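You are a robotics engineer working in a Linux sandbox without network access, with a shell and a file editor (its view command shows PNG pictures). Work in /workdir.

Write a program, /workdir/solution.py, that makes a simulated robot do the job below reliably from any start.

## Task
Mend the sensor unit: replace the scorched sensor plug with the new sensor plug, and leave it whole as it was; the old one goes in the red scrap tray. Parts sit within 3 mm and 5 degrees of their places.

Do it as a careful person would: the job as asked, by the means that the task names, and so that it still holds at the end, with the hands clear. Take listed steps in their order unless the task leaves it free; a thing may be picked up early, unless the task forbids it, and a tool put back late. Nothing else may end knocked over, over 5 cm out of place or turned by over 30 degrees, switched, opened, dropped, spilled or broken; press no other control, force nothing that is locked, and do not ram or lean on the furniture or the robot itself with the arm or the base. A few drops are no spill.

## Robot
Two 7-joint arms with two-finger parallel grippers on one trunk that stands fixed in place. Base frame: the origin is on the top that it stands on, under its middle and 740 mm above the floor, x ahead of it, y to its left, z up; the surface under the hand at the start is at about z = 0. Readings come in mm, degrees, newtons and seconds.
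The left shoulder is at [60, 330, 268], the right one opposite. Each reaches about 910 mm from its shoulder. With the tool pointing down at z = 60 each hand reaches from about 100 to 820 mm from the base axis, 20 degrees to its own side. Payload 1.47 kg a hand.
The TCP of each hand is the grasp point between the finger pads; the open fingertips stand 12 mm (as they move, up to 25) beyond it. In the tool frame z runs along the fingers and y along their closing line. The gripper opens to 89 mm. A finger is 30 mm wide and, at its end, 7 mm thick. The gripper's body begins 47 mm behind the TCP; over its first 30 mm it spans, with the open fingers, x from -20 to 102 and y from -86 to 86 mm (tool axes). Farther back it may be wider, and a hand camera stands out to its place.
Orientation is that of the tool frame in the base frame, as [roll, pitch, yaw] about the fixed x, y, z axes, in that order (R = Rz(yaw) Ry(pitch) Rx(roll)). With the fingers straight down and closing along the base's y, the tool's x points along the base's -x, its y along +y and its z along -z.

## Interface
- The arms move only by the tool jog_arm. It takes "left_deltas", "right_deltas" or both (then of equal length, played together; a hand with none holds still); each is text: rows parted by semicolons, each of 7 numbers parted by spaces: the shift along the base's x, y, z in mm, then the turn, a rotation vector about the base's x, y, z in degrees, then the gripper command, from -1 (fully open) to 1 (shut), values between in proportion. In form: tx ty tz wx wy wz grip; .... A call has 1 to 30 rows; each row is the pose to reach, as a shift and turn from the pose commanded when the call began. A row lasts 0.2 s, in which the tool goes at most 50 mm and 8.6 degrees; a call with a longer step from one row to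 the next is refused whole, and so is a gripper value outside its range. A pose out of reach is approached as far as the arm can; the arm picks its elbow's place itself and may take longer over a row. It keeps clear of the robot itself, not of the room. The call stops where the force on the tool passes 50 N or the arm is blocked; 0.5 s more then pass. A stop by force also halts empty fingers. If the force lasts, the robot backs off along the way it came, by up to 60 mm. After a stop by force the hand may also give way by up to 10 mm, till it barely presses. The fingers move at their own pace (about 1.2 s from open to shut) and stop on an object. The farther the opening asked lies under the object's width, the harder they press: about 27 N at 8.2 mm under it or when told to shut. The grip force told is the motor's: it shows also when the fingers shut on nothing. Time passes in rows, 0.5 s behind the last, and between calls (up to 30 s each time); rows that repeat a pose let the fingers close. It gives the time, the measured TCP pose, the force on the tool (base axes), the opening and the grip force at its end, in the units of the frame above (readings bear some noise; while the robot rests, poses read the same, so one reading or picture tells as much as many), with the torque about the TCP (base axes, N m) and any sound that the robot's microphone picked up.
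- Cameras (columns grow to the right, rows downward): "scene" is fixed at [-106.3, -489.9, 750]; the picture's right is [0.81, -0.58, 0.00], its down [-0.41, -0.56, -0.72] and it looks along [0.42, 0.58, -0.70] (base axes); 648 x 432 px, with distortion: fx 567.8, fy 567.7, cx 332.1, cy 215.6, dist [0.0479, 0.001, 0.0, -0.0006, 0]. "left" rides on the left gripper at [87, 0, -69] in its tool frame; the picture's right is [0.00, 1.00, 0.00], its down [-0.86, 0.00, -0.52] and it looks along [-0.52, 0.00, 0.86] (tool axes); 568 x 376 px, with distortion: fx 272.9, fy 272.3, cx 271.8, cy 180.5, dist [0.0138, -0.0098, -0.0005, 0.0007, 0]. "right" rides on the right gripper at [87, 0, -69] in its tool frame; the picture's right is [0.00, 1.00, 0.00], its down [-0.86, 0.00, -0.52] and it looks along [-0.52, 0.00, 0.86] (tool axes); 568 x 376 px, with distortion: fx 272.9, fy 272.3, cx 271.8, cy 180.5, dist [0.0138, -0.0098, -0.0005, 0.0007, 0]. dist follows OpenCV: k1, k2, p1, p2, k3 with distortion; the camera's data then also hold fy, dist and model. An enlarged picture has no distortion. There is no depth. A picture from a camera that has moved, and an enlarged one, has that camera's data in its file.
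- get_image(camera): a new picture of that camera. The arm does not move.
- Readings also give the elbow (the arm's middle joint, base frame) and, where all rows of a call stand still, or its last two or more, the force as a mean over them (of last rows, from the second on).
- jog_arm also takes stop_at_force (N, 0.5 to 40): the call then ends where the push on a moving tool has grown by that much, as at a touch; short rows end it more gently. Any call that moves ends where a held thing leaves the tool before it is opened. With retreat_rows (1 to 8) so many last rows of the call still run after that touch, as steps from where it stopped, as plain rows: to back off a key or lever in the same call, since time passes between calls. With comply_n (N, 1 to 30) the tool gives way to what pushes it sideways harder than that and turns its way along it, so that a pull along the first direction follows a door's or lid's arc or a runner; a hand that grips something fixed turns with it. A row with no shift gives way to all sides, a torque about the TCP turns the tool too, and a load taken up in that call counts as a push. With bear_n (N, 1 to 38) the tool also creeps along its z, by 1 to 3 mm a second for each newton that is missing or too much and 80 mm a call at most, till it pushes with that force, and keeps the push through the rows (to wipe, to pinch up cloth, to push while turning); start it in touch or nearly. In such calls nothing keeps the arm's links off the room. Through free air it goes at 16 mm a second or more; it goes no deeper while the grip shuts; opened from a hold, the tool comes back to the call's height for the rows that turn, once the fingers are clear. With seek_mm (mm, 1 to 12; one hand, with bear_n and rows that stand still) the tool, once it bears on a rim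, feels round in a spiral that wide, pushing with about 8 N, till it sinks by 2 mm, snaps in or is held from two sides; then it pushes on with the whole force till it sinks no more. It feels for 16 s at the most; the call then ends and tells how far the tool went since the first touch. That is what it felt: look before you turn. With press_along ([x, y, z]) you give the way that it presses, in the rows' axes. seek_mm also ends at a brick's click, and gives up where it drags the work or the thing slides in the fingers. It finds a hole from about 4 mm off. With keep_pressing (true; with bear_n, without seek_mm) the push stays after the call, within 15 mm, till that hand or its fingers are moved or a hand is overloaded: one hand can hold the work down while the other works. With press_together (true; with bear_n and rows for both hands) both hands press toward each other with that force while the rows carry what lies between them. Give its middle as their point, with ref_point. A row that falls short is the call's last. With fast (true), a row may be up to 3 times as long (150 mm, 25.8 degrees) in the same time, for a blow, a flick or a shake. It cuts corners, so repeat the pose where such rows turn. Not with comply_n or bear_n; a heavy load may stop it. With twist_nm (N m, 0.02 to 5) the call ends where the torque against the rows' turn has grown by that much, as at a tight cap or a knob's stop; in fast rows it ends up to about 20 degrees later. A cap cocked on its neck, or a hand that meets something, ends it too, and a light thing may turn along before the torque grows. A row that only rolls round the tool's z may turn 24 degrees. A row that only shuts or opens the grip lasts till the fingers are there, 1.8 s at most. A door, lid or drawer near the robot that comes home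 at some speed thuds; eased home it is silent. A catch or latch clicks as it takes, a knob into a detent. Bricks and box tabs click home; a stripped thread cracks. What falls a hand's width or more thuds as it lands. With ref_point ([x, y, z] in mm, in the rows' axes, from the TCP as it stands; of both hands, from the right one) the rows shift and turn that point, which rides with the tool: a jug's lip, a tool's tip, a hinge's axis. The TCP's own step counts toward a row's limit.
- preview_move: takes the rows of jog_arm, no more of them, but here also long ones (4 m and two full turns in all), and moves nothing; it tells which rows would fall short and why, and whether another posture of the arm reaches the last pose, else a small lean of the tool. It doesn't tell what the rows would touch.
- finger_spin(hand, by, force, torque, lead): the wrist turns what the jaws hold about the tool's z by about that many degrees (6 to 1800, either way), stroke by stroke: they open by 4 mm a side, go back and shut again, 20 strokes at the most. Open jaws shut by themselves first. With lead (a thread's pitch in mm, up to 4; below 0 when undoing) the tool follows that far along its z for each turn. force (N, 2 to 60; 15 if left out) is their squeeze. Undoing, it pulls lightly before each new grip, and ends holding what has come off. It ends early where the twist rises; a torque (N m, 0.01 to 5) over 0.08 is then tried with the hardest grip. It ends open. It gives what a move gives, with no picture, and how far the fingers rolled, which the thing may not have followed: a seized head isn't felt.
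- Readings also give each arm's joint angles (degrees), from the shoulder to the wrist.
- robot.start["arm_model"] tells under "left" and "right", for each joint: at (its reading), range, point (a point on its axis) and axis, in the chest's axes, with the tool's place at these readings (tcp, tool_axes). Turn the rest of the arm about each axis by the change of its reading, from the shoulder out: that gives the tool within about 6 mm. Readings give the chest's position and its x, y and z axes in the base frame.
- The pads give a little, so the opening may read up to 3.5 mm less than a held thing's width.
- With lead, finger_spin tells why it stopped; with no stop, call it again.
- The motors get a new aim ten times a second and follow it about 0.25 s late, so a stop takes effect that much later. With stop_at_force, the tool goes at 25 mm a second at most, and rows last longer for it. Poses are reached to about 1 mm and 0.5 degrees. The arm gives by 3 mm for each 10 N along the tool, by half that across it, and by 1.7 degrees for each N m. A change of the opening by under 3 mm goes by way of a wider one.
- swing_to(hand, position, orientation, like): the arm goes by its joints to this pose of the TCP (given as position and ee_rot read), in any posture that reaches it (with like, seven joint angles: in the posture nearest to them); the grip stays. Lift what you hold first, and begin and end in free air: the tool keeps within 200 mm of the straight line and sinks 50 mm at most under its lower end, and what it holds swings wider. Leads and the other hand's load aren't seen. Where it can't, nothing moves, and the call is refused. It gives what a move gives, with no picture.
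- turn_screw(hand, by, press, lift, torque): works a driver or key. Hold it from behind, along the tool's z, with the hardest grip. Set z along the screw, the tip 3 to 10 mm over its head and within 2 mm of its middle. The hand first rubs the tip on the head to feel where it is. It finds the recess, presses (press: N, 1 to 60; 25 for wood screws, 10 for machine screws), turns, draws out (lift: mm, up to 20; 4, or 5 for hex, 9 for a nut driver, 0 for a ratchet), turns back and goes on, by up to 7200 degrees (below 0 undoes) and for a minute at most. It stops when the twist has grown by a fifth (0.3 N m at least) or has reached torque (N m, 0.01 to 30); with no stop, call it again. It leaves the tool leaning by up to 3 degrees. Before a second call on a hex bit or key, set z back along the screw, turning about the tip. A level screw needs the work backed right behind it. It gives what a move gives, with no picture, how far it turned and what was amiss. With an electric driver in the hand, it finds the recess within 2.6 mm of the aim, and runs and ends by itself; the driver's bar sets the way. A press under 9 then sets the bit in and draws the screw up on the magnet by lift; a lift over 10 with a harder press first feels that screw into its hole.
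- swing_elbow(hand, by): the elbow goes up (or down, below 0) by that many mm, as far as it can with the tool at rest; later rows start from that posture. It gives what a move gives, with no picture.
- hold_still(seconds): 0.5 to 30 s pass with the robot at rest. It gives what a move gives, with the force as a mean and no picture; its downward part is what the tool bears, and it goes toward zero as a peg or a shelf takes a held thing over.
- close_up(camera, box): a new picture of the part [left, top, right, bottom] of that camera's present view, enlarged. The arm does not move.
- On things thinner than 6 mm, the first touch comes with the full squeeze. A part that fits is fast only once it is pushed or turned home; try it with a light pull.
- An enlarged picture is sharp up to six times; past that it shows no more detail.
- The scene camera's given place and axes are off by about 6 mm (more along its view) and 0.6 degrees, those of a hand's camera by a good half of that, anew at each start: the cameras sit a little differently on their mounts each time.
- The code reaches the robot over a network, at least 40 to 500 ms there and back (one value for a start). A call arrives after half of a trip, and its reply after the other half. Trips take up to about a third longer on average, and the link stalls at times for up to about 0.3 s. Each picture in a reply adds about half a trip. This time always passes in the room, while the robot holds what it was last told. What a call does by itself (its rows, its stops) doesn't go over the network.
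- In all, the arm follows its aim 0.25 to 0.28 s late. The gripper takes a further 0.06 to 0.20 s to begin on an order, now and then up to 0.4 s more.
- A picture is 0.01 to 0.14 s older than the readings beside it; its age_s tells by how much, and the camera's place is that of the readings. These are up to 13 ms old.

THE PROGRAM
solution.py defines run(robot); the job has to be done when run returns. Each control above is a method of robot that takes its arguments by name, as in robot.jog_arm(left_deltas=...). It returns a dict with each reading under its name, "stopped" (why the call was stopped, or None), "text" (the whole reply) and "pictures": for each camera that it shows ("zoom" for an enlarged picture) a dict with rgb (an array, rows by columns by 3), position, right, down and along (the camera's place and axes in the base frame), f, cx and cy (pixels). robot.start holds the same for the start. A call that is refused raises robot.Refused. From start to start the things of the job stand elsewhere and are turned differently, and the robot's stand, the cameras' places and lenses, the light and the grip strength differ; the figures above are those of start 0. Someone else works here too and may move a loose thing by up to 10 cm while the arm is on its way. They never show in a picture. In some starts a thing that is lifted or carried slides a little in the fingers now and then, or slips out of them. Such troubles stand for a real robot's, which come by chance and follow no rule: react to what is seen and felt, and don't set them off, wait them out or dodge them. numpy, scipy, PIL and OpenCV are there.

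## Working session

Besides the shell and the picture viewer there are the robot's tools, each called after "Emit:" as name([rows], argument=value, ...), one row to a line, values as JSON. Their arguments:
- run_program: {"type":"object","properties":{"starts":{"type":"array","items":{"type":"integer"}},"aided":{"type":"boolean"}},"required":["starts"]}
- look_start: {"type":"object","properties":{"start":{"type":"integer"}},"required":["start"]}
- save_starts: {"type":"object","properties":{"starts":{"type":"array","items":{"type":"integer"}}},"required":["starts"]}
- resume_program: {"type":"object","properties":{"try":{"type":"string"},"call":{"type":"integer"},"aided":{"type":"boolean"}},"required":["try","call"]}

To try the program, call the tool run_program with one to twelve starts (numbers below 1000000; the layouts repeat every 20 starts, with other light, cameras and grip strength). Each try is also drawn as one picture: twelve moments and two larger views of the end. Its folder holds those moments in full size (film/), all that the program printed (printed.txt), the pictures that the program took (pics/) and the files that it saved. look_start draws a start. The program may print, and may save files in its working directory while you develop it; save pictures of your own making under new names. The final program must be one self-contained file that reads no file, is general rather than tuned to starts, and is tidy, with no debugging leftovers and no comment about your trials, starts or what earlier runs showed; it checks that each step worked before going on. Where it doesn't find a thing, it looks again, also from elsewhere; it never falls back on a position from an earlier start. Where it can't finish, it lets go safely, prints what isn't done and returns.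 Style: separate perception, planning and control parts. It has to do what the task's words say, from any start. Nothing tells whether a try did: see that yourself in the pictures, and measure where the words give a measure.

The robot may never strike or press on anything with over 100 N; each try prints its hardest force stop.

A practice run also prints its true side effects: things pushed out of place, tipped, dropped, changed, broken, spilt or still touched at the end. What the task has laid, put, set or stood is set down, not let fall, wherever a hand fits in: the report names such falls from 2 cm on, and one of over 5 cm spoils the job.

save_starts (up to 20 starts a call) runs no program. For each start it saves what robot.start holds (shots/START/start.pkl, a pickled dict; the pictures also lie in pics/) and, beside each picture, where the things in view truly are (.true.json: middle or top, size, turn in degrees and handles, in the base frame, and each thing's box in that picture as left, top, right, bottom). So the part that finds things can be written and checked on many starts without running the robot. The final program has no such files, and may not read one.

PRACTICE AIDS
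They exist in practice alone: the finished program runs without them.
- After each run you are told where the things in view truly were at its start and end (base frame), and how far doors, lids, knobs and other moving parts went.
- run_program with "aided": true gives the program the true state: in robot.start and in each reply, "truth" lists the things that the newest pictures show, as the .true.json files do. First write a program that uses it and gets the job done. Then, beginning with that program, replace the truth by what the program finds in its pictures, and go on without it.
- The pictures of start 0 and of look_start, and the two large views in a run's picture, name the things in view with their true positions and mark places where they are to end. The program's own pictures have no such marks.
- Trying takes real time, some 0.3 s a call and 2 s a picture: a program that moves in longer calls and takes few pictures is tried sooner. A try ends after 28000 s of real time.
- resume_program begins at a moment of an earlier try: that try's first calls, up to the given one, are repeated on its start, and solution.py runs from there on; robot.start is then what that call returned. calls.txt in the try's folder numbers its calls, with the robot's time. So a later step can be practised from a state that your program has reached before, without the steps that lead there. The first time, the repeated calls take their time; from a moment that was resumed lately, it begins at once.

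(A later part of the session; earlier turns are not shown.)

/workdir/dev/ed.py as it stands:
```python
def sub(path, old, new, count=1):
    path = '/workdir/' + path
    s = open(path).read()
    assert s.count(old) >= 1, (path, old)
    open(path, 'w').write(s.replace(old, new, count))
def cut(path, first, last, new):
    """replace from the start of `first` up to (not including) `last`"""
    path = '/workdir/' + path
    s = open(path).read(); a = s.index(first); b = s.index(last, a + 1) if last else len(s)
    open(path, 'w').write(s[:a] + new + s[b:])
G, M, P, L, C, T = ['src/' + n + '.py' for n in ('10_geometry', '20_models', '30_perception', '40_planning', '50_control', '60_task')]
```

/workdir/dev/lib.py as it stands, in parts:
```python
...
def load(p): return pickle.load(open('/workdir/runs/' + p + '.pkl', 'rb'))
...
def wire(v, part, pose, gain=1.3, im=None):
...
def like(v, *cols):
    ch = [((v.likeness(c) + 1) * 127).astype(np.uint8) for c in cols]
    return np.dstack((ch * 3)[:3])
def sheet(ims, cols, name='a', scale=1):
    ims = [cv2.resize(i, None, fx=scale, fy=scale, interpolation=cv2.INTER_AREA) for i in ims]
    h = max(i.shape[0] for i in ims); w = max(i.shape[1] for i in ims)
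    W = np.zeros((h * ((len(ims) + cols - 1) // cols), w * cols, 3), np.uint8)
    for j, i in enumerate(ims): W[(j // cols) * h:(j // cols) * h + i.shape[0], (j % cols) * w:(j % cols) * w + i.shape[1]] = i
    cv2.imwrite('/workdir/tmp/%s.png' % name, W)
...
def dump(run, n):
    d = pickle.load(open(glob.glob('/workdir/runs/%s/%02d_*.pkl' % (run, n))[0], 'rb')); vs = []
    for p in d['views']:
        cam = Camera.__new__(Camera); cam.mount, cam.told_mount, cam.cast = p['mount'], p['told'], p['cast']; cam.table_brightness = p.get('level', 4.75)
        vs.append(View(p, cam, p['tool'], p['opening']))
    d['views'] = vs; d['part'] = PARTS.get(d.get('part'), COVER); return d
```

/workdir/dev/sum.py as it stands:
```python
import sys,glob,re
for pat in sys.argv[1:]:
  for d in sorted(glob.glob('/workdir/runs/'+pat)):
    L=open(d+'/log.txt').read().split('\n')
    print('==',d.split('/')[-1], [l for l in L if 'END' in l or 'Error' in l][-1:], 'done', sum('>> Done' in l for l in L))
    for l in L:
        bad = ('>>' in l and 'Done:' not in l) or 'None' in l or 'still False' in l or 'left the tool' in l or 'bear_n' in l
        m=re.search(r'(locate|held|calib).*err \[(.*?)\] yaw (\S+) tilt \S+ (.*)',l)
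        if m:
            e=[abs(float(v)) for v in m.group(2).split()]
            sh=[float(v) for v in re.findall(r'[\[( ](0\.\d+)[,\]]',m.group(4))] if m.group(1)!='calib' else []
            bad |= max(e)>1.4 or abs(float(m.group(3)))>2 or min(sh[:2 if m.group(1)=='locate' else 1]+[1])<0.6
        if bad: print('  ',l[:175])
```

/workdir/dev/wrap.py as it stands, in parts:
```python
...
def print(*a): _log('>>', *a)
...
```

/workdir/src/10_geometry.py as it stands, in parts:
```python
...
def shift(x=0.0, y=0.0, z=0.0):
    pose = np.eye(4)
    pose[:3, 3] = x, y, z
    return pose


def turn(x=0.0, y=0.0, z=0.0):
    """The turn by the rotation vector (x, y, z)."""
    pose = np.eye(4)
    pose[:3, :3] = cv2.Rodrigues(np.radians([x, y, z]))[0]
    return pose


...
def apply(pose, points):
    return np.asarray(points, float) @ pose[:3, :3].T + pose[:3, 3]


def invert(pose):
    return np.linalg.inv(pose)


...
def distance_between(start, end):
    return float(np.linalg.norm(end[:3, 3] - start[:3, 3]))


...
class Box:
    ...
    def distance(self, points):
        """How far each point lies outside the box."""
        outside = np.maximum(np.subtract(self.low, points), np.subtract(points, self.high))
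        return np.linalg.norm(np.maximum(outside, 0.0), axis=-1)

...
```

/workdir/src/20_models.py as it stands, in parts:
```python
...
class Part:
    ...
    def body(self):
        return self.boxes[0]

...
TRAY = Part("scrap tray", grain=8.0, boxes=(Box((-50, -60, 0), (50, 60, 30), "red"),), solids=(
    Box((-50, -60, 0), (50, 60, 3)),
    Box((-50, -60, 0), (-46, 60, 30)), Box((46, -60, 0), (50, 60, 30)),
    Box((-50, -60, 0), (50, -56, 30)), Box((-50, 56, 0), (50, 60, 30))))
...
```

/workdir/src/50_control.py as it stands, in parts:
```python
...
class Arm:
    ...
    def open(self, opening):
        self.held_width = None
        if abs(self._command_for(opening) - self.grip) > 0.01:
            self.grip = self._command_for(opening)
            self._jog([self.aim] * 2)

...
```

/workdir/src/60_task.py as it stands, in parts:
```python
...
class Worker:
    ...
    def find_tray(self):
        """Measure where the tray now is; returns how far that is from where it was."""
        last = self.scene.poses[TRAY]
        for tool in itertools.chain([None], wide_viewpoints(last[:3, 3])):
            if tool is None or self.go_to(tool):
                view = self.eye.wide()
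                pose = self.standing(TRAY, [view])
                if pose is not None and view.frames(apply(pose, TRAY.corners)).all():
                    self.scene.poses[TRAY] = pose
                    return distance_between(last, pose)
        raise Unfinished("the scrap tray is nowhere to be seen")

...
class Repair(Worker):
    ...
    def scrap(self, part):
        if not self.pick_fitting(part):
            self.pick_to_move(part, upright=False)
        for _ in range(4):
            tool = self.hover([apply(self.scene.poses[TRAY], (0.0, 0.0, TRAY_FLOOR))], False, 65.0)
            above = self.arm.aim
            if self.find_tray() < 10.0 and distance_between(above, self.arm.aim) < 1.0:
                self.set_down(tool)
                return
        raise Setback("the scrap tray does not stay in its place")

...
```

Emit:
run_program(starts=[100,101,102,103,104,105,106,107,108,109])

```text
start 100: the program ran to its end; ended at 397 s after 244 calls; force stops 0; side effects: none; picture: runs/025_start100/film.png
truly, at the start (base frame, mm): new sensor plug middle [350.0, 173.0, 19.0], turned -55.0 degrees; unit cover middle [205.0, -40.0, 58.0], turned -90.0 degrees; red scrap tray top [215.0, -240.0, 3.0], turned -90.0 degrees; sensor unit leaflet middle [450.0, -81.0, 133.0], turned -96.0 degrees; red scrap tray middle [215.0, -240.0, 15.0], turned -90.0 degrees; sensor board middle [267.0, -423.0, 17.0], turned -91.0 degrees; sensor board middle [183.0, -423.0, 17.0], turned -88.0 degrees
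truly, at the end (base frame, mm): unit cover middle [205.0, -40.0, 58.0], turned -90.0 degrees; scorched sensor plug middle [230.0, -244.0, 11.0], turned -95.0 degrees; red scrap tray top [215.0, -240.0, 3.0], turned -90.0 degrees; sensor unit leaflet middle [450.0, -81.0, 133.0], turned -96.0 degrees; red scrap tray middle [215.0, -240.0, 15.0], turned -90.0 degrees; sensor board middle [267.0, -497.0, 17.0], turned -87.0 degrees; sensor board middle [183.0, -497.0, 17.0], turned -93.0 degrees; board carrier middle [200.0, -720.0, 31.0], turned -90.0 degrees; clamp bar middle [320.0, -720.0, 17.0], turned -90.0 degrees; board rest middle [225.0, -460.0, 6.0], turned -90.0 degrees; bar rest middle [320.0, -720.0, 6.0], turned -90.0 degrees; carrier leaflet middle [504.0, -720.0, 133.0], turned -90.0 degrees; sensor board middle [267.0, -423.0, 17.0], turned -91.0 degrees; sensor board middle [183.0, -423.0, 17.0], turned -88.0 degrees

start 101: the program ran to its end; ended at 248 s after 180 calls; force stops 0; side effects: none; picture: runs/025_start101/film.png
truly, at the start (base frame, mm): new sensor plug middle [240.0, -95.0, 19.0], turned -105.0 degrees; unit cover middle [305.0, 10.0, 58.0], turned -90.0 degrees; red scrap tray top [315.0, -190.0, 3.0], turned -90.0 degrees; sensor unit leaflet middle [535.0, -90.0, 133.0], turned -91.0 degrees; red scrap tray middle [315.0, -190.0, 15.0], turned -90.0 degrees; sensor board middle [367.0, -373.0, 17.0], turned -91.0 degrees; sensor board middle [283.0, -373.0, 17.0], turned -88.0 degrees; board rest middle [325.0, -410.0, 6.0], turned -90.0 degrees; sensor board middle [367.0, -447.0, 17.0], turned -87.0 degrees; sensor board middle [283.0, -447.0, 17.0], turned -93.0 degrees
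truly, at the end (base frame, mm): new sensor plug middle [304.0, 10.0, 59.0], turned -90.0 degrees; unit cover middle [305.0, 10.0, 58.0], turned -90.0 degrees; scorched sensor plug middle [322.0, -187.0, 23.0], turned -98.0 degrees; red scrap tray top [315.0, -190.0, 3.0], turned -90.0 degrees; sensor unit leaflet middle [535.0, -90.0, 133.0], turned -91.0 degrees; red scrap tray middle [315.0, -190.0, 15.0], turned -90.0 degrees; board carrier middle [300.0, -670.0, 31.0], turned -90.0 degrees; sensor board middle [283.0, -447.0, 17.0], turned -93.0 degrees; clamp bar middle [420.0, -670.0, 17.0], turned -90.0 degrees; sensor board middle [367.0, -447.0, 17.0], turned -87.0 degrees; bar rest middle [420.0, -670.0, 6.0], turned -90.0 degrees; board rest middle [325.0, -410.0, 6.0], turned -90.0 degrees; sensor board middle [283.0, -373.0, 17.0], turned -88.0 degrees; sensor board middle [367.0, -373.0, 17.0], turned -91.0 degrees

start 102: the program ran to its end; ended at 262 s after 179 calls; force stops 0; side effects: none; picture: runs/025_start102/film.png
truly, at the start (base frame, mm): new sensor plug middle [326.0, 189.0, 19.0], turned 38.0 degrees; unit cover middle [255.0, 10.0, 58.0], turned -90.0 degrees; red scrap tray top [265.0, -190.0, 3.0], turned -90.0 degrees; sensor unit leaflet middle [516.0, 16.0, 133.0], turned -88.0 degrees; red scrap tray middle [265.0, -190.0, 15.0], turned -90.0 degrees; sensor board middle [317.0, -373.0, 17.0], turned -91.0 degrees; sensor board middle [233.0, -373.0, 17.0], turned -88.0 degrees; board rest middle [275.0, -410.0, 6.0], turned -90.0 degrees; sensor board middle [317.0, -447.0, 17.0], turned -87.0 degrees
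truly, at the end (base frame, mm): unit cover middle [255.0, 10.0, 58.0], turned -90.0 degrees; scorched sensor plug middle [272.0, -190.0, 23.0], turned -94.0 degrees; red scrap tray top [265.0, -190.0, 3.0], turned -90.0 degrees; sensor unit leaflet middle [516.0, 16.0, 133.0], turned -88.0 degrees; red scrap tray middle [265.0, -190.0, 15.0], turned -90.0 degrees; board carrier middle [250.0, -670.0, 31.0], turned -90.0 degrees; clamp bar middle [370.0, -670.0, 17.0], turned -90.0 degrees; sensor board middle [233.0, -447.0, 17.0], turned -93.0 degrees; bar rest middle [370.0, -670.0, 6.0], turned -90.0 degrees; sensor board middle [317.0, -447.0, 17.0], turned -87.0 degrees; board rest middle [275.0, -410.0, 6.0], turned -90.0 degrees; carrier leaflet middle [554.0, -670.0, 133.0], turned -90.0 degrees; sensor board middle [233.0, -373.0, 17.0], turned -88.0 degrees; sensor board middle [317.0, -373.0, 17.0], turned -91.0 degrees

start 103: the program ran to its end; ended at 351 s after 216 calls; force stops 0; side effects: none; picture: runs/025_start103/film.png
truly, at the start (base frame, mm): new sensor plug middle [214.0, 171.0, 19.0], turned -73.0 degrees; unit cover middle [205.0, -40.0, 58.0], turned -90.0 degrees; sensor unit leaflet middle [436.0, -56.0, 133.0], turned -91.0 degrees; red scrap tray middle [215.0, -240.0, 15.0], turned -90.0 degrees; sensor board middle [267.0, -423.0, 17.0], turned -91.0 degrees; sensor board middle [183.0, -423.0, 17.0], turned -88.0 degrees; sensor board middle [267.0, -497.0, 17.0], turned -87.0 degrees; board rest middle [225.0, -460.0, 6.0], turned -90.0 degrees; sensor board middle [183.0, -497.0, 17.0], turned -93.0 degrees
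truly, at the end (base frame, mm): unit cover middle [205.0, -40.0, 58.0], turned -90.0 degrees; scorched sensor plug middle [217.0, -236.0, 23.0], turned -80.0 degrees; red scrap tray top [215.0, -240.0, 3.0], turned -90.0 degrees; sensor unit leaflet middle [436.0, -56.0, 133.0], turned -91.0 degrees; red scrap tray middle [215.0, -240.0, 15.0], turned -90.0 degrees; sensor board middle [267.0, -497.0, 17.0], turned -87.0 degrees; sensor board middle [183.0, -497.0, 17.0], turned -93.0 degrees; board carrier middle [200.0, -720.0, 31.0], turned -90.0 degrees; clamp bar middle [320.0, -720.0, 17.0], turned -90.0 degrees; bar rest middle [320.0, -720.0, 6.0], turned -90.0 degrees; board rest middle [225.0, -460.0, 6.0], turned -90.0 degrees; carrier leaflet middle [504.0, -720.0, 133.0], turned -90.0 degrees; sensor board middle [267.0, -423.0, 17.0], turned -91.0 degrees; sensor board middle [183.0, -423.0, 17.0], turned -88.0 degrees

start 104: the program ran to its end; ended at 326 s after 180 calls; force stops 0; side effects: none; picture: runs/025_start104/film.png
truly, at the start (base frame, mm): new sensor plug middle [220.0, 33.0, 19.0], turned 156.0 degrees; unit cover middle [305.0, 60.0, 58.0], turned -90.0 degrees; red scrap tray top [315.0, -140.0, 3.0], turned -90.0 degrees; red scrap tray middle [315.0, -140.0, 15.0], turned -90.0 degrees; sensor unit leaflet middle [557.0, 183.0, 133.0], turned -83.0 degrees; sensor board middle [367.0, -323.0, 17.0], turned -91.0 degrees; sensor board middle [283.0, -323.0, 17.0], turned -88.0 degrees; board rest middle [325.0, -360.0, 6.0], turned -90.0 degrees; sensor board middle [367.0, -397.0, 17.0], turned -87.0 degrees; sensor board middle [283.0, -397.0, 17.0], turned -93.0 degrees
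truly, at the end (base frame, mm): unit cover middle [305.0, 60.0, 58.0], turned -90.0 degrees; scorched sensor plug middle [321.0, -142.0, 23.0], turned -106.0 degrees; red scrap tray top [315.0, -140.0, 3.0], turned -90.0 degrees; sensor unit leaflet middle [557.0, 183.0, 133.0], turned -83.0 degrees; red scrap tray middle [315.0, -140.0, 15.0], turned -90.0 degrees; board carrier middle [300.0, -620.0, 31.0], turned -90.0 degrees; clamp bar middle [420.0, -620.0, 17.0], turned -90.0 degrees; bar rest middle [420.0, -620.0, 6.0], turned -90.0 degrees; sensor board middle [283.0, -397.0, 17.0], turned -93.0 degrees; sensor board middle [367.0, -397.0, 17.0], turned -87.0 degrees

start 105: the program ran to its end; ended at 294 s after 203 calls; force stops 0; side effects: none; picture: runs/025_start105/film.png
truly, at the start (base frame, mm): new sensor plug middle [300.0, 125.0, 19.0], turned -125.0 degrees; unit cover middle [205.0, 10.0, 58.0], turned -90.0 degrees; red scrap tray top [215.0, -190.0, 3.0], turned -90.0 degrees; sensor unit leaflet middle [493.0, 48.0, 133.0], turned -98.0 degrees; red scrap tray middle [215.0, -190.0, 15.0], turned -90.0 degrees; sensor board middle [267.0, -373.0, 17.0], turned -91.0 degrees
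truly, at the end (base frame, mm): unit cover middle [205.0, 10.0, 58.0], turned -90.0 degrees; scorched sensor plug middle [221.0, -192.0, 23.0], turned -97.0 degrees; red scrap tray top [215.0, -190.0, 3.0], turned -90.0 degrees; sensor unit leaflet middle [493.0, 48.0, 133.0], turned -98.0 degrees; red scrap tray middle [215.0, -190.0, 15.0], turned -90.0 degrees; clamp bar middle [320.0, -670.0, 17.0], turned -90.0 degrees; board carrier middle [200.0, -670.0, 31.0], turned -90.0 degrees; bar rest middle [320.0, -670.0, 6.0], turned -90.0 degrees; carrier leaflet middle [504.0, -670.0, 133.0], turned -90.0 degrees; sensor board middle [267.0, -447.0, 17.0], turned -87.0 degrees; sensor board middle [183.0, -447.0, 17.0], turned -93.0 degrees; board rest middle [225.0, -410.0, 6.0], turned -90.0 degrees; sensor board middle [267.0, -373.0, 17.0], turned -91.0 degrees; sensor board middle [183.0, -373.0, 17.0], turned -88.0 degrees

start 106: the program ran to its end; ended at 303 s after 204 calls; force stops 0; side effects: none; picture: runs/025_start106/film.png
truly, at the start (base frame, mm): new sensor plug middle [412.0, 32.0, 19.0], turned -119.0 degrees; unit cover middle [255.0, -40.0, 58.0], turned -90.0 degrees; red scrap tray top [265.0, -240.0, 3.0], turned -90.0 degrees; sensor unit leaflet middle [546.0, 51.0, 133.0], turned -89.0 degrees; sensor board middle [317.0, -423.0, 17.0], turned -91.0 degrees; red scrap tray middle [265.0, -240.0, 15.0], turned -90.0 degrees; sensor board middle [317.0, -497.0, 17.0], turned -87.0 degrees; sensor board middle [233.0, -423.0, 17.0], turned -88.0 degrees; board rest middle [275.0, -460.0, 6.0], turned -90.0 degrees
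truly, at the end (base frame, mm): unit cover middle [255.0, -40.0, 58.0], turned -90.0 degrees; scorched sensor plug middle [263.0, -239.0, 23.0], turned -97.0 degrees; red scrap tray top [265.0, -240.0, 3.0], turned -90.0 degrees; sensor unit leaflet middle [546.0, 51.0, 133.0], turned -89.0 degrees; red scrap tray middle [265.0, -240.0, 15.0], turned -90.0 degrees; sensor board middle [233.0, -497.0, 17.0], turned -93.0 degrees; board carrier middle [250.0, -720.0, 31.0], turned -90.0 degrees; sensor board middle [317.0, -497.0, 17.0], turned -87.0 degrees; clamp bar middle [370.0, -720.0, 17.0], turned -90.0 degrees; board rest middle [275.0, -460.0, 6.0], turned -90.0 degrees; sensor board middle [233.0, -423.0, 17.0], turned -88.0 degrees; sensor board middle [317.0, -423.0, 17.0], turned -91.0 degrees; bar rest middle [370.0, -720.0, 6.0], turned -90.0 degrees; carrier leaflet middle [554.0, -720.0, 133.0], turned -90.0 degrees

start 107: the program ran to its end; ended at 281 s after 182 calls; force stops 0; side effects: none; picture: runs/025_start107/film.png
truly, at the start (base frame, mm): new sensor plug middle [251.0, 166.0, 19.0], turned -115.0 degrees; unit cover middle [205.0, 10.0, 58.0], turned -90.0 degrees; red scrap tray top [215.0, -190.0, 3.0], turned -90.0 degrees; sensor unit leaflet middle [437.0, 144.0, 133.0], turned -76.0 degrees; red scrap tray middle [215.0, -190.0, 15.0], turned -90.0 degrees
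truly, at the end (base frame, mm): new sensor plug middle [204.0, 10.0, 59.0], turned -90.0 degrees; unit cover middle [205.0, 10.0, 58.0], turned -90.0 degrees; scorched sensor plug middle [222.0, -188.0, 23.0], turned -93.0 degrees; red scrap tray top [215.0, -190.0, 3.0], turned -90.0 degrees; sensor unit leaflet middle [437.0, 144.0, 133.0], turned -76.0 degrees; red scrap tray middle [215.0, -190.0, 15.0], turned -90.0 degrees; board carrier middle [200.0, -670.0, 31.0], turned -90.0 degrees; clamp bar middle [320.0, -670.0, 17.0], turned -90.0 degrees; bar rest middle [320.0, -670.0, 6.0], turned -90.0 degrees; carrier leaflet middle [504.0, -670.0, 133.0], turned -90.0 degrees; sensor board middle [267.0, -447.0, 17.0], turned -87.0 degrees; sensor board middle [183.0, -447.0, 17.0], turned -93.0 degrees; board rest middle [225.0, -410.0, 6.0], turned -90.0 degrees; sensor board middle [267.0, -373.0, 17.0], turned -91.0 degrees; sensor board middle [183.0, -373.0, 17.0], turned -88.0 degrees

start 108: the program ran to its end; ended at 360 s after 221 calls; force stops 0; side effects: none; picture: runs/025_start108/film.png
truly, at the start (base frame, mm): new sensor plug middle [190.0, 126.0, 19.0], turned -136.0 degrees; unit cover middle [255.0, 10.0, 58.0], turned -90.0 degrees; red scrap tray top [265.0, -190.0, 3.0], turned -90.0 degrees; sensor unit leaflet middle [544.0, -103.0, 133.0], turned -98.0 degrees; red scrap tray middle [265.0, -190.0, 15.0], turned -90.0 degrees; sensor board middle [317.0, -373.0, 17.0], turned -91.0 degrees; sensor board middle [317.0, -447.0, 17.0], turned -87.0 degrees; board rest middle [275.0, -410.0, 6.0], turned -90.0 degrees
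truly, at the end (base frame, mm): unit cover middle [255.0, 10.0, 58.0], turned -90.0 degrees; scorched sensor plug middle [267.0, -193.0, 23.0], turned -78.0 degrees; red scrap tray top [265.0, -190.0, 3.0], turned -90.0 degrees; red scrap tray middle [265.0, -190.0, 15.0], turned -90.0 degrees; sensor unit leaflet middle [544.0, -103.0, 133.0], turned -98.0 degrees; board carrier middle [250.0, -670.0, 31.0], turned -90.0 degrees; clamp bar middle [370.0, -670.0, 17.0], turned -90.0 degrees; sensor board middle [233.0, -447.0, 17.0], turned -93.0 degrees; sensor board middle [317.0, -447.0, 17.0], turned -87.0 degrees; bar rest middle [370.0, -670.0, 6.0], turned -90.0 degrees; board rest middle [275.0, -410.0, 6.0], turned -90.0 degrees; carrier leaflet middle [554.0, -670.0, 133.0], turned -90.0 degrees; sensor board middle [233.0, -373.0, 17.0], turned -88.0 degrees; sensor board middle [317.0, -373.0, 17.0], turned -91.0 degrees

start 109: the program ran to its end; ended at 377 s after 206 calls; force stops 0; side effects: none; picture: runs/025_start109/film.png
truly, at the start (base frame, mm): new sensor plug middle [101.0, 17.0, 19.0], turned -43.0 degrees; unit cover middle [255.0, 10.0, 58.0], turned -90.0 degrees; red scrap tray top [372.0, 11.0, 3.0], turned 21.0 degrees; sensor unit leaflet middle [563.0, 73.0, 133.0], turned -92.0 degrees; red scrap tray middle [372.0, 11.0, 15.0], turned 21.0 degrees; sensor board middle [317.0, -373.0, 17.0], turned -91.0 degrees; sensor board middle [233.0, -373.0, 17.0], turned -88.0 degrees; board rest middle [275.0, -410.0, 6.0], turned -90.0 degrees; sensor board middle [317.0, -447.0, 17.0], turned -87.0 degrees; sensor board middle [233.0, -447.0, 17.0], turned -93.0 degrees
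truly, at the end (base frame, mm): unit cover middle [255.0, 10.0, 58.0], turned -90.0 degrees; scorched sensor plug middle [367.0, 10.0, 23.0], turned -77.0 degrees; red scrap tray top [372.0, 11.0, 3.0], turned 21.0 degrees; red scrap tray middle [372.0, 11.0, 15.0], turned 21.0 degrees; sensor unit leaflet middle [563.0, 73.0, 133.0], turned -92.0 degrees; board carrier middle [250.0, -670.0, 31.0], turned -90.0 degrees; clamp bar middle [370.0, -670.0, 17.0], turned -90.0 degrees; sensor board middle [233.0, -447.0, 17.0], turned -93.0 degrees; bar rest middle [370.0, -670.0, 6.0], turned -90.0 degrees; sensor board middle [317.0, -447.0, 17.0], turned -87.0 degrees; board rest middle [275.0, -410.0, 6.0], turned -90.0 degrees; carrier leaflet middle [554.0, -670.0, 133.0], turned -90.0 degrees; sensor board middle [233.0, -373.0, 17.0], turned -88.0 degrees; sensor board middle [317.0, -373.0, 17.0], turned -91.0 degrees
```

```bash
cd /workdir && python dev/sum.py '025_*'
```

```text
== 025_start100 [' 397.0 #244 END real 441s previews 44 j3 -41.9 17.5 j7 -158.4 152.9'] done 4
    140.0 #88    jog_arm {} [210.8, -201.2, 101.0] w 0.0 F [-0.7, -0.5, -0.8] ['stopped in row 12 (left hand): the held thing left the tool; the commanded pose is now the']
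    140.0 #88 >> Trying again: the part slipped in the fingers.
== 025_start101 [' 248.4 #180 END real 311s previews 32 j3 -25.1 11.8 j7 -158.8 41.6'] done 4
== 025_start102 [' 261.7 #179 END real 333s previews 32 j3 -20.3 25.2 j7 -161.6 44.3'] done 4
== 025_start103 [' 350.9 #216 END real 389s previews 41 j3 -15.5 36.2 j7 -163.7 56.1'] done 4
    150.5 #88    jog_arm {} [208.3, -161.3, 298.4] w 0.0 F [-0.4, 0.1, -0.4] ['heard: thud, thud', 'stopped in row 19 (left hand): the held thing left the tool; the commanded pos
    150.5 #88 >> Trying again: the part slipped in the fingers.
== 025_start104 [' 326.2 #180 END real 359s previews 32 j3 -37.1 10.6 j7 -152.5 56.8'] done 4
== 025_start105 [' 293.9 #203 END real 342s previews 37 j3 -53.1 30.9 j7 -153.2 61.6'] done 4
    193.9 #131    jog_arm {'bear_n': 15.0, 'seek_mm': 3.0} [205.1, 9.8, 71.9] w 24.3 F [0.2, 0.7, 1.2] ['the left tool went since the first touch: [-0.6, 0.0, -0.8]', 'heard: sna
    227.8 #155 still False -0.83 17
    227.8 #155 >> Trying again: the cover is no longer where it was.
== 025_start106 [' 302.6 #204 END real 362s previews 37 j3 -71.5 10.8 j7 -164.0 71.4'] done 4
== 025_start107 [' 280.5 #182 END real 336s previews 33 j3 -20.4 135.3 j7 -161.4 67.9'] done 4
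     87.6 #54    jog_arm {} [360.5, -180.8, 86.6] w 0.2 F [-0.3, -0.4, -0.9] ['stopped in row 21 (left hand): the held thing left the tool; the commanded pose is now the']
     87.6 #54 >> Trying again: the part slipped in the fingers.
    265.0 #171    SWING None [-61.3, 41.7, 135.3, 98.3, -29.6, 111.3, -109.2] -> [51.3, -21.7, -9.6, 101.1, -3.6, 100.4, -137.9] [28.2, 383.3, 556.4] [330.2, 120.3, 449.5] None
    266.2 #172 SHORT None [ 0.1  0.2 -0.5] [ 0.1 -0.1 -0.2] False
== 025_start108 [' 360.1 #221 END real 388s previews 40 j3 -19.1 53.0 j7 -161.6 56.6'] done 4
    159.7 #100 >> Trying again: the scrap tray does not stay in its place.
    183.9 #118 standing scrap tr None False 13
== 025_start109 [' 377.0 #206 END real 413s previews 36 j3 -20.1 58.7 j7 -161.1 68.0'] done 4
```

View /workdir/runs/025_start100/film.png

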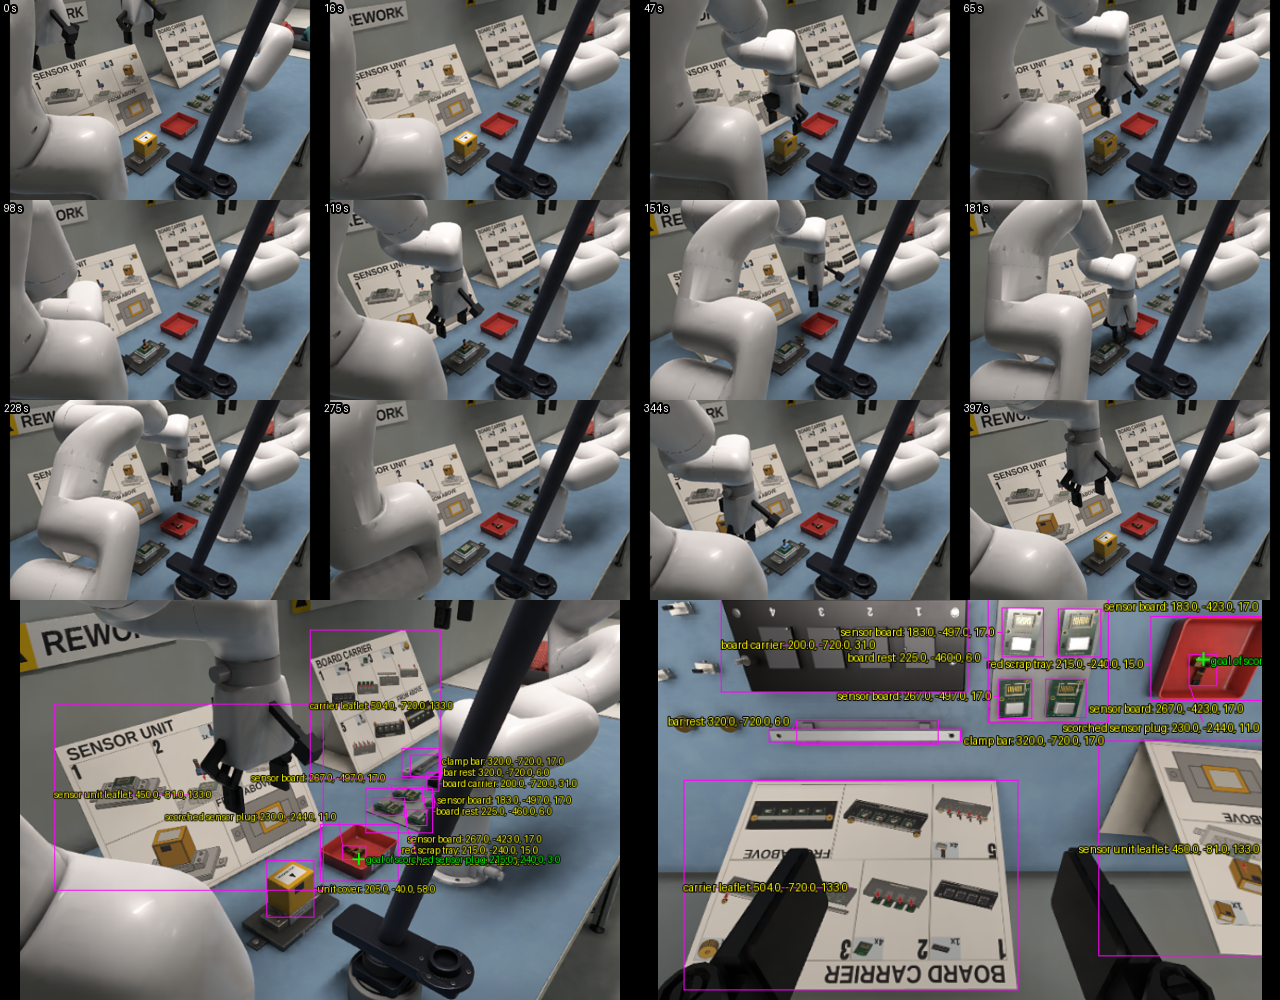

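```bash
cd /workdir && for s in 108 103; do echo == $s; cut -c1-170 runs/025_start$s/log.txt | grep -v preview | sed -n '9,32p'; done; for d in runs/025_*; do echo $d $(grep -c "standing scrap" $d/log.txt); done; cat dev/show.py | head -40
```

```text
== 108
  87.7 #51 shut 60 59.9 [255.5  10.7  79.7] hd -0 tilt 0
 101.1 #57    jog_arm {'stop_at_force': 3.5} [380.5, 100.2, 47.6] w 59.9 F [-0.5, 1.0, 0.0] ['stopped in row 16 (left hand): the force on the tool changed by as much as w
 113.1 #68 locate cover [380.2 100.3  26.3] hd 22.3 lean 0.0 [0.97, 0.89] 4.7s 5
 113.1 #68 >> Done: take the cover off.
 125.0 #76 locate scorched [253.7  10.3  59.5] hd 0.3 lean 0.0 [0.95, 0.92] 4.8s 6
 134.6 #81 still True 0.93 7
 141.0 #83 shut 24 23.9 [255.   10.2  72.5] hd 0 tilt 0
 143.0 #84    jog_arm {'stop_at_force': 25.0} [255.8, 11.0, 83.4] w 23.9 F [0.1, -0.2, 0.0] ['heard: pop']
 148.4 #88 standing scrap tr [ 272.1 -189.8   15. ] hd 0.4 lean 0.0 [0.78] 8
 152.3 #92 standing scrap tr [ 261.  -191.8   15. ] hd -179.8 lean 0.0 [0.86] 9
 156.0 #96 standing scrap tr [ 272.3 -189.3   15. ] hd -0.9 lean 0.0 [0.85] 10
 159.7 #100 standing scrap tr [ 261.1 -188.9   15. ] hd -179.7 lean 0.0 [0.85] 11
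 159.7 #100 >> Trying again: the scrap tray does not stay in its place.
 171.9 #106    jog_arm {'stop_at_force': 3.5} [361.1, -80.0, 32.6] w 23.9 F [-0.2, 0.8, 1.3] ['stopped in row 15 (left hand): the force on the tool changed by as much as 
 183.9 #117 locate scorched [359.7 -79.5  18.7] hd 24.1 lean 0.0 [0.92, 0.93] 2.5s 12
 183.9 #118 standing scrap tr None False 13
 191.8 #122 standing scrap tr [ 268.2 -192.2   15. ] hd -0.3 lean 0.0 [0.96] 14
 199.6 #128 still True 0.94 15
 206.2 #130 shut 24 24.2 [359.9 -78.3  32.1] hd 24 tilt 0
 213.5 #135 standing scrap tr [ 261.1 -192.1   15. ] hd 0.2 lean 0.0 [0.83] 16
 221.3 #137    jog_arm {'stop_at_force': 3.5} [267.7, -192.3, 36.0] w 24.2 F [0.0, 0.6, 0.1] ['stopped in row 15 (left hand): the force on the tool changed by as much as 
 233.4 #148 locate scorched [ 266.9 -192.4   22.8] hd 12.6 lean 0.0 [0.85, 0.92] 3.1s 17
 233.4 #149 standing scrap tr [ 267.5 -192.5   15. ] hd 0.3 lean 0.0 [0.87] 18
 233.4 #149 >> Done: put the scorched plug in the scrap tray.
== 103
  88.2 #54    jog_arm {'stop_at_force': 25.0} [205.2, -40.5, 91.7] w 60.2 F [0.9, 0.6, 0.0] ['heard: pop']
 101.1 #59    jog_arm {'stop_at_force': 3.5} [340.1, 259.9, 48.3] w 60.2 F [-0.6, -0.2, 0.2] ['stopped in row 15 (left hand): the force on the tool changed by as much as 
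 114.5 #70 locate cover [339.8 259.7  25.9] hd 55.8 lean 0.0 [0.95, 0.96] 4.4s 5
 114.5 #70 >> Done: take the cover off.
 127.5 #78 locate scorched [203.8 -40.   58.7] hd 1.1 lean 0.0 [0.97, 0.95] 5.3s 6
 136.6 #83 still True 0.95 7
 142.8 #85 shut 24 24.2 [204.4 -40.   71.6] hd 1 tilt 0
 144.7 #86    jog_arm {'stop_at_force': 25.0} [205.0, -40.1, 83.1] w 24.2 F [0.1, 0.4, 0.4] ['heard: pop']
 150.5 #88    jog_arm {} [208.3, -161.3, 298.4] w 0.0 F [-0.4, 0.1, -0.4] ['heard: thud, thud', 'stopped in row 19 (left hand): the held thing left the tool; the commande
 150.5 #88 >> Trying again: the part slipped in the fingers.
 176.8 #112 locate scorched [204.9 -85.9  44.4] hd 0.2 lean 0.0 [0.96, 0.94] 3.5s 8
 189.3 #117 still True 0.94 9
 195.6 #119 shut 12.000000000000002 12.2 [206.6 -87.1  55.7] hd 90 tilt 0
 202.3 #124 standing scrap tr [ 217.6 -234.9   15. ] hd -180.0 lean 0.0 [0.86] 10
 206.0 #128 standing scrap tr [ 217.4 -237.6   15. ] hd 0.5 lean 0.0 [0.88] 11
 213.5 #130    jog_arm {'stop_at_force': 3.5} [218.4, -236.7, 36.0] w 12.2 F [-1.0, 0.5, 0.4] ['stopped in row 15 (left hand): the force on the tool changed by as much as
 229.5 #143 locate scorched [ 217.2 -236.1   23.3] hd 11.6 lean 0.0 [0.84, 0.9] 2.8s 12
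 229.5 #144 standing scrap tr [ 217.8 -238.5   15. ] hd -179.7 lean 0.0 [0.87] 13
 229.5 #144 >> Done: put the scorched plug in the scrap tray.
 242.1 #152 locate new sens [213.6 170.8  19.1] hd 16.1 lean 0.0 [0.87, 0.98] 4.3s 14
 250.7 #157 still True 0.98 15
 257.0 #159 shut 24 24.1 [214.9 170.5  31.4] hd 16 tilt 0
 264.5 #164 held new sens [205.2 -39.2  80.4] hd 0.5 lean 0.3 (0.91, array([0. , 0.1, 0.1]), 0.2) 16
 273.3 #168    jog_arm {'stop_at_force': 6.0} [204.9, -40.0, 70.7] w 24.1 F [-0.5, -0.2, 1.4] ['heard: snap', 'stopped in row 13 (left hand): the force on the tool change
runs/025_start100 7
runs/025_start101 4
runs/025_start102 4
runs/025_start103 4
runs/025_start104 4
runs/025_start105 4
runs/025_start106 3
runs/025_start107 4
runs/025_start108 9
runs/025_start109 5
exec(open('/workdir/dev/lib.py').read())
ims=[]
for a in sys.argv[1:]:
    run,ns=a.split(':')
    for n in ns.split(','):
        d=dump(run,int(n)); part=d['part']; pose=d.get('pose'); pose=d.get('expected') if pose is None else pose
        for v in d['views'][:2]:
            ims.append(wire(v,part,pose,1.6)); ims.append(like(v,part.body.colour,'white' if part is COVER else 'ribbon','black'))
sheet(ims,4,scale=0.75)
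```

```bash
cd /workdir && python - <<'EOF'
import glob,re
for f in sorted(glob.glob('runs/*/log.txt')):
    L=open(f).read().split('\n')
    for i,l in enumerate(L):
        if 'left the tool' in l:
            pos=re.search(r'\[[^\]]*\]',l).group(0)
            nxt=[m for m in L[i+1:] if 'locate' in m or 'shut' in m or 'Done' in m][:2]
            print(f.split('/')[1],pos,'|',' | '.join(re.sub(r'^\s*\S+ #\d+ ','',m)[:58] for m in nxt))
EOF
```

```text
010_start10 [-1. -1. 73.] | 
013_start10 [399.1, 259.7, 76.8] | locate cover [399.5 261.6  26.1] hd -0.3 lean 0.0 | err [  | >> Done: take the cover off.
015_start1 [311.9, -165.2, 101.3] | locate scorched None [ 312. -165.   10.] 2.6s 7 | locate scorched [336.8 -90.1   6.5] hd -127.5 lean 90.0 | 
015_start10 [259.4, 130.3, 94.9] | locate new sens [260.  174.   19.7] hd -102.0 lean 0.0 | e | shut 24 24.3 [259.7 172.   34.3] hd 78 tilt 0
015_start10 [256.1, 39.9, 95.9] | locate new sens None [255.  40.  33.] 4.5s 14 | locate new sens None [227. 100.   7.] 2.6s 15
015_start10 [253.0, 134.2, 59.8] | locate new sens [231.4 128.2   5. ] hd -79.1 lean 99.5 | e | shut 24.2 24.6 [234.3 116.6  29.7] hd -79 tilt 10
015_start7 [219.9, 56.1, 94.2] | locate new sens [241.8 131.4  19.4] hd -17.8 lean 0.0 | er | shut 24 23.9 [242.8 131.3  32.7] hd 162 tilt 0
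016_start27 [220.4, 252.4, 64.6] | 
016_start7 [224.2, 258.7, 65.9] | 
017_start6 [182.0, 120.2, 78.0] | locate cover [180.7 120.6  25.9] hd 3.5 lean 0.0 | err [ 0 | >> Done: take the cover off.
021_start1 [323.5, 116.8, 141.9] | locate cover [333.3 197.   26.2] hd 28.1 lean 0.0 | err [  | shut 60 59.8 [334.1 197.4  47.6] hd 28 tilt 0
021_start6 [291.4, -26.0, 94.2] | locate new sens [373.7  -1.9  19.5] hd -33.6 lean 0.0 | er | shut 24 24.0 [373.   -2.   32.8] hd 146 tilt 0
022_start16 [278.2, 296.9, 93.1] | locate new sens [295.2 374.7  19.2] hd -113.3 lean 0.0 | e | shut 24 23.9 [294.9 372.9  32.4] hd 67 tilt 0
022_start16 [308.6, 122.0, 186.8] | locate cover [349.7 188.1  25.7] hd 43.0 lean 0.0 | err [  | shut 46.10000000000001 45.9 [348.7 188.8  53.4] hd -47 til
023_start7 [334.6, -146.4, 144.1] | locate cover [ 362.4 -179.1   26. ] hd 3.5 lean 0.0 | err  | shut 60 59.8 [ 362.7 -180.    47.3] hd 3 tilt 0
024_start12 [260.9, 180.9, 77.8] | locate cover [260.7 180.5  25.7] hd 16.0 lean 0.0 | err [- | >> Done: take the cover off.
024_start12 [316.4, 231.1, 104.4] | locate new sens [320.  286.6  18.9] hd -111.6 lean 0.0 | e | shut 24 23.8 [319.1 285.1  33.1] hd 68 tilt 0
024_start27 [305.1, 423.8, 157.7] | locate new sens [326.9 447.4   7.1] hd 65.6 lean 90.0 | er | shut 24.200000000000003 24.0 [327.3 447.5  28.6] hd -115 t
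024_start7 [281.8, 467.9, 97.6] | locate cover [283.3 482.8  23. ] hd 79.6 lean 90.0 | err [ | shut 60.0 60.1 [285.8 499.9  48.7] hd -100 tilt 25
025_start100 [210.8, -201.2, 101.0] | locate scorched [ 232.8 -141.5    7.2] hd -32.6 lean 102.9 | shut 24.2 23.9 [ 230.1 -141.7   29.8] hd -32 tilt 6
025_start103 [208.3, -161.3, 298.4] | locate scorched [204.9 -85.9  44.4] hd 0.2 lean 0.0 [0.96, | shut 12.000000000000002 12.2 [206.6 -87.1  55.7] hd 90 til
025_start107 [360.5, -180.8, 86.6] | locate cover [ 347.7 -167.7   26.3] hd 3.6 lean 0.0 [0.95, | >> Done: take the cover off.
```

```bash
cd /workdir && for d in runs/025_*; do echo $d $(grep "standing scrap" $d/log.txt | sed -E 's/.*tr (\[ *([-0-9.]+) +([-0-9.]+).*hd (\S+).*|None.*)/(\2,\3,\4)/'); done
cat > tmp/edit.py <<'EOF'
exec(open('/workdir/dev/ed.py').read())
sub(T, '''        """Measure where the tray now is; returns how far that is from where it was."""
        last = self.scene.poses[TRAY]
''', '''        """Look for the tray. True if it is still in its place; otherwise its new place is noted."""
        last = self.scene.poses[TRAY]
''')
sub(T, '''                    self.scene.poses[TRAY] = pose
                    return distance_between(last, pose)
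''', '''                    in_place = TRAY.body.distance(apply(invert(last) @ pose, TRAY.corners)).max() < 14.0
                    self.scene.poses[TRAY] = last if in_place else pose
                    return in_place
''')
sub(T, "if self.find_tray() < 10.0 and distance_between", "if self.find_tray() and distance_between")
EOF
python tmp/edit.py
```

```text
runs/025_start100 (213.1,-241.5,-0.3) (218.,-255.2,179.9) (218.1,-243.3,178.9) (210.4,-236.8,-179.5) (218.2,-242.6,-0.0) (221.5,-238.9,-0.3) (211.5,-233.7,-0.4)
runs/025_start101 (309.1,-186.4,-0.0) (321.9,-187.2,-0.7) (319.1,-190.,0.5) (317.8,-190.9,-179.7)
runs/025_start102 (258.3,-191.7,179.7) (272.8,-191.2,179.2) (269.9,-191.4,179.7) (267.5,-191.9,179.8)
runs/025_start103 (209.8,-246.3,179.7) (217.6,-234.9,-180.0) (217.4,-237.6,0.5) (217.8,-238.5,-179.7)
runs/025_start104 (313.3,-135.9,-0.8) (321.6,-142.6,-0.1) (319.9,-136.7,179.8) (310.5,-143.,0.6)
runs/025_start105 (212.7,-195.5,1.0) (222.,-191.6,0.5) (218.4,-190.2,-179.8) (217.7,-192.6,-179.7)
runs/025_start106 (263.5,-238.9,-179.0) (271.5,-240.3,-0.0) (264.,-236.5,-0.4)
runs/025_start107 (209.7,-189.5,1.0) (222.6,-186.4,0.4) (220.1,-187.1,-179.5) (210.8,-184.6,-0.1)
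runs/025_start108 (252.,-193.1,1.5) (272.1,-189.8,0.4) (261.,-191.8,-179.8) (272.3,-189.3,-0.9) (261.1,-188.9,-179.7) (,,) (268.2,-192.2,-0.3) (261.1,-192.1,0.2) (267.5,-192.5,0.3)
runs/025_start109 (370.2,9.8,-69.1) (386.6,5.9,110.9) (368.1,10.4,112.5) (375.7,14.5,110.5) (376.7,9.7,-70.8)
```

```bash
cd /workdir && python - <<'EOF'
import json,glob
for s in (0,9,13):
    f=sorted(glob.glob(f'shots/{s}/pics/*scene.true.json'))[0]
    d=json.load(open(f))
    for t in (d if isinstance(d,list) else d['things']):
        if 'tray' in t['name']: print(t)
EOF
cat dev/lib.py; python dev/show.py 025_start108:8,9 025_start109:8 025_start100:8; ls runs/025_start109/*standing* runs/025_start100/*standing*
```

```text
{'name': 'red scrap tray', 'centre': [215.0, -240.0, 15.0], 'size': [120.0, 100.0, 30.0], 'yaw': -90.0, 'tilt': 0, 'foot_top_z': [0.0, 30.0], 'box': [381, 339, 464, 389]}
{'name': 'red scrap tray', 'top': [372.0, 11.0, 3.0], 'size': [106.0, 86.0], 'yaw': 21.0}
{'name': 'red scrap tray', 'centre': [372.0, 11.0, 15.0], 'size': [120.0, 100.0, 30.0], 'yaw': 21.0, 'tilt': 0, 'foot_top_z': [0.0, 30.0], 'box': [330, 143, 385, 196]}
{'name': 'red scrap tray', 'top': [215.0, -190.0, 3.0], 'size': [106.0, 86.0], 'yaw': -90.0}
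{'name': 'red scrap tray', 'centre': [215.0, -190.0, 15.0], 'size': [120.0, 100.0, 30.0], 'yaw': -90.0, 'tilt': 0, 'foot_top_z': [0.0, 30.0], 'box': [411, 246, 493, 324]}
import pickle, sys, time, glob, os
for f in sorted(glob.glob('/workdir/src/*.py')): exec(compile(open(f).read(), f, 'exec'))
np.set_printoptions(precision=2, suppress=True, linewidth=200)
def load(p): return pickle.load(open('/workdir/runs/' + p + '.pkl', 'rb'))
def tool_of(p):
    t = shift(*p['tcp']); t[:3, :3] = Rotation.from_euler('xyz', p['rpy'], degrees=True).as_matrix(); return t
def view_of(p, cam): return View(p, cam, tool_of(p), p['w'])
def tr(truth, name):
    for t in truth if isinstance(truth, list) else truth['things']:
        if t['name'] == name and 'centre' in t: return t
def wire(v, part, pose, gain=1.3, im=None):
    if im is None: im = np.clip(v.rgb * gain, 0, 255).astype(np.uint8)[..., ::-1].copy()
    if pose is None: return im
    for b in part.boxes + part.marks:
        c = v.project(apply(pose, b.corners))
        for i in range(8):
            for k in (1, 2, 4):
                if not i & k: cv2.line(im, tuple(np.round(c[i] * 8).astype(int)), tuple(np.round(c[i | k] * 8).astype(int)), (0, 255, 255), 1, cv2.LINE_AA, 3)
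    return im
def like(v, *cols):
    ch = [((v.likeness(c) + 1) * 127).astype(np.uint8) for c in cols]
    return np.dstack((ch * 3)[:3])
def sheet(ims, cols, name='a', scale=1):
    ims = [cv2.resize(i, None, fx=scale, fy=scale, interpolation=cv2.INTER_AREA) for i in ims]
    h = max(i.shape[0] for i in ims); w = max(i.shape[1] for i in ims)
    W = np.zeros((h * ((len(ims) + cols - 1) // cols), w * cols, 3), np.uint8)
    for j, i in enumerate(ims): W[(j // cols) * h:(j // cols) * h + i.shape[0], (j % cols) * w:(j % cols) * w + i.shape[1]] = i
    cv2.imwrite('/workdir/tmp/%s.png' % name, W)
def xyh(p): return None if p is None else np.round([*p[:3, 3], heading(p)], 1)
PARTS={p.name:p for p in (COVER,NEW_PLUG,OLD_PLUG,TRAY)}
def dump(run, n):
    d = pickle.load(open(glob.glob('/workdir/runs/%s/%02d_*.pkl' % (run, n))[0], 'rb')); vs = []
    for p in d['views']:
        cam = Camera.__new__(Camera); cam.mount, cam.told_mount, cam.cast = p['mount'], p['told'], p['cast']; cam.table_brightness = p.get('level', 4.75)
        vs.append(View(p, cam, p['tool'], p['opening']))
    d['views'] = vs; d['part'] = PARTS.get(d.get('part'), COVER); return d
runs/025_start100/09_standing.pkl
runs/025_start100/10_standing.pkl
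runs/025_start100/12_standing.pkl
runs/025_start100/13_standing.pkl
runs/025_start100/14_standing.pkl
runs/025_start100/16_standing.pkl
runs/025_start109/07_standing.pkl
runs/025_start109/09_standing.pkl
runs/025_start109/10_standing.pkl
runs/025_start109/12_standing.pkl
```

```bash
cd /workdir && cat > dev/t15.py <<'EOF'
exec(open('/workdir/dev/lib.py').read())
ims=[]
for run,n,tp in (('025_start108',8,(265,-190,0)),('025_start108',9,(265,-190,0)),('025_start109',7,(372,11,111)),('025_start100',9,(215,-240,0))):
    d=dump(run,n); v=d['views'][0]
    ims.append(wire(v,TRAY,shift(*tp[:2])@turn(z=tp[2]),1.3)); ims.append(like(v,'red'))
sheet(ims,4,scale=0.7)
EOF
python dev/t15.py
```

```text
(no output)
```

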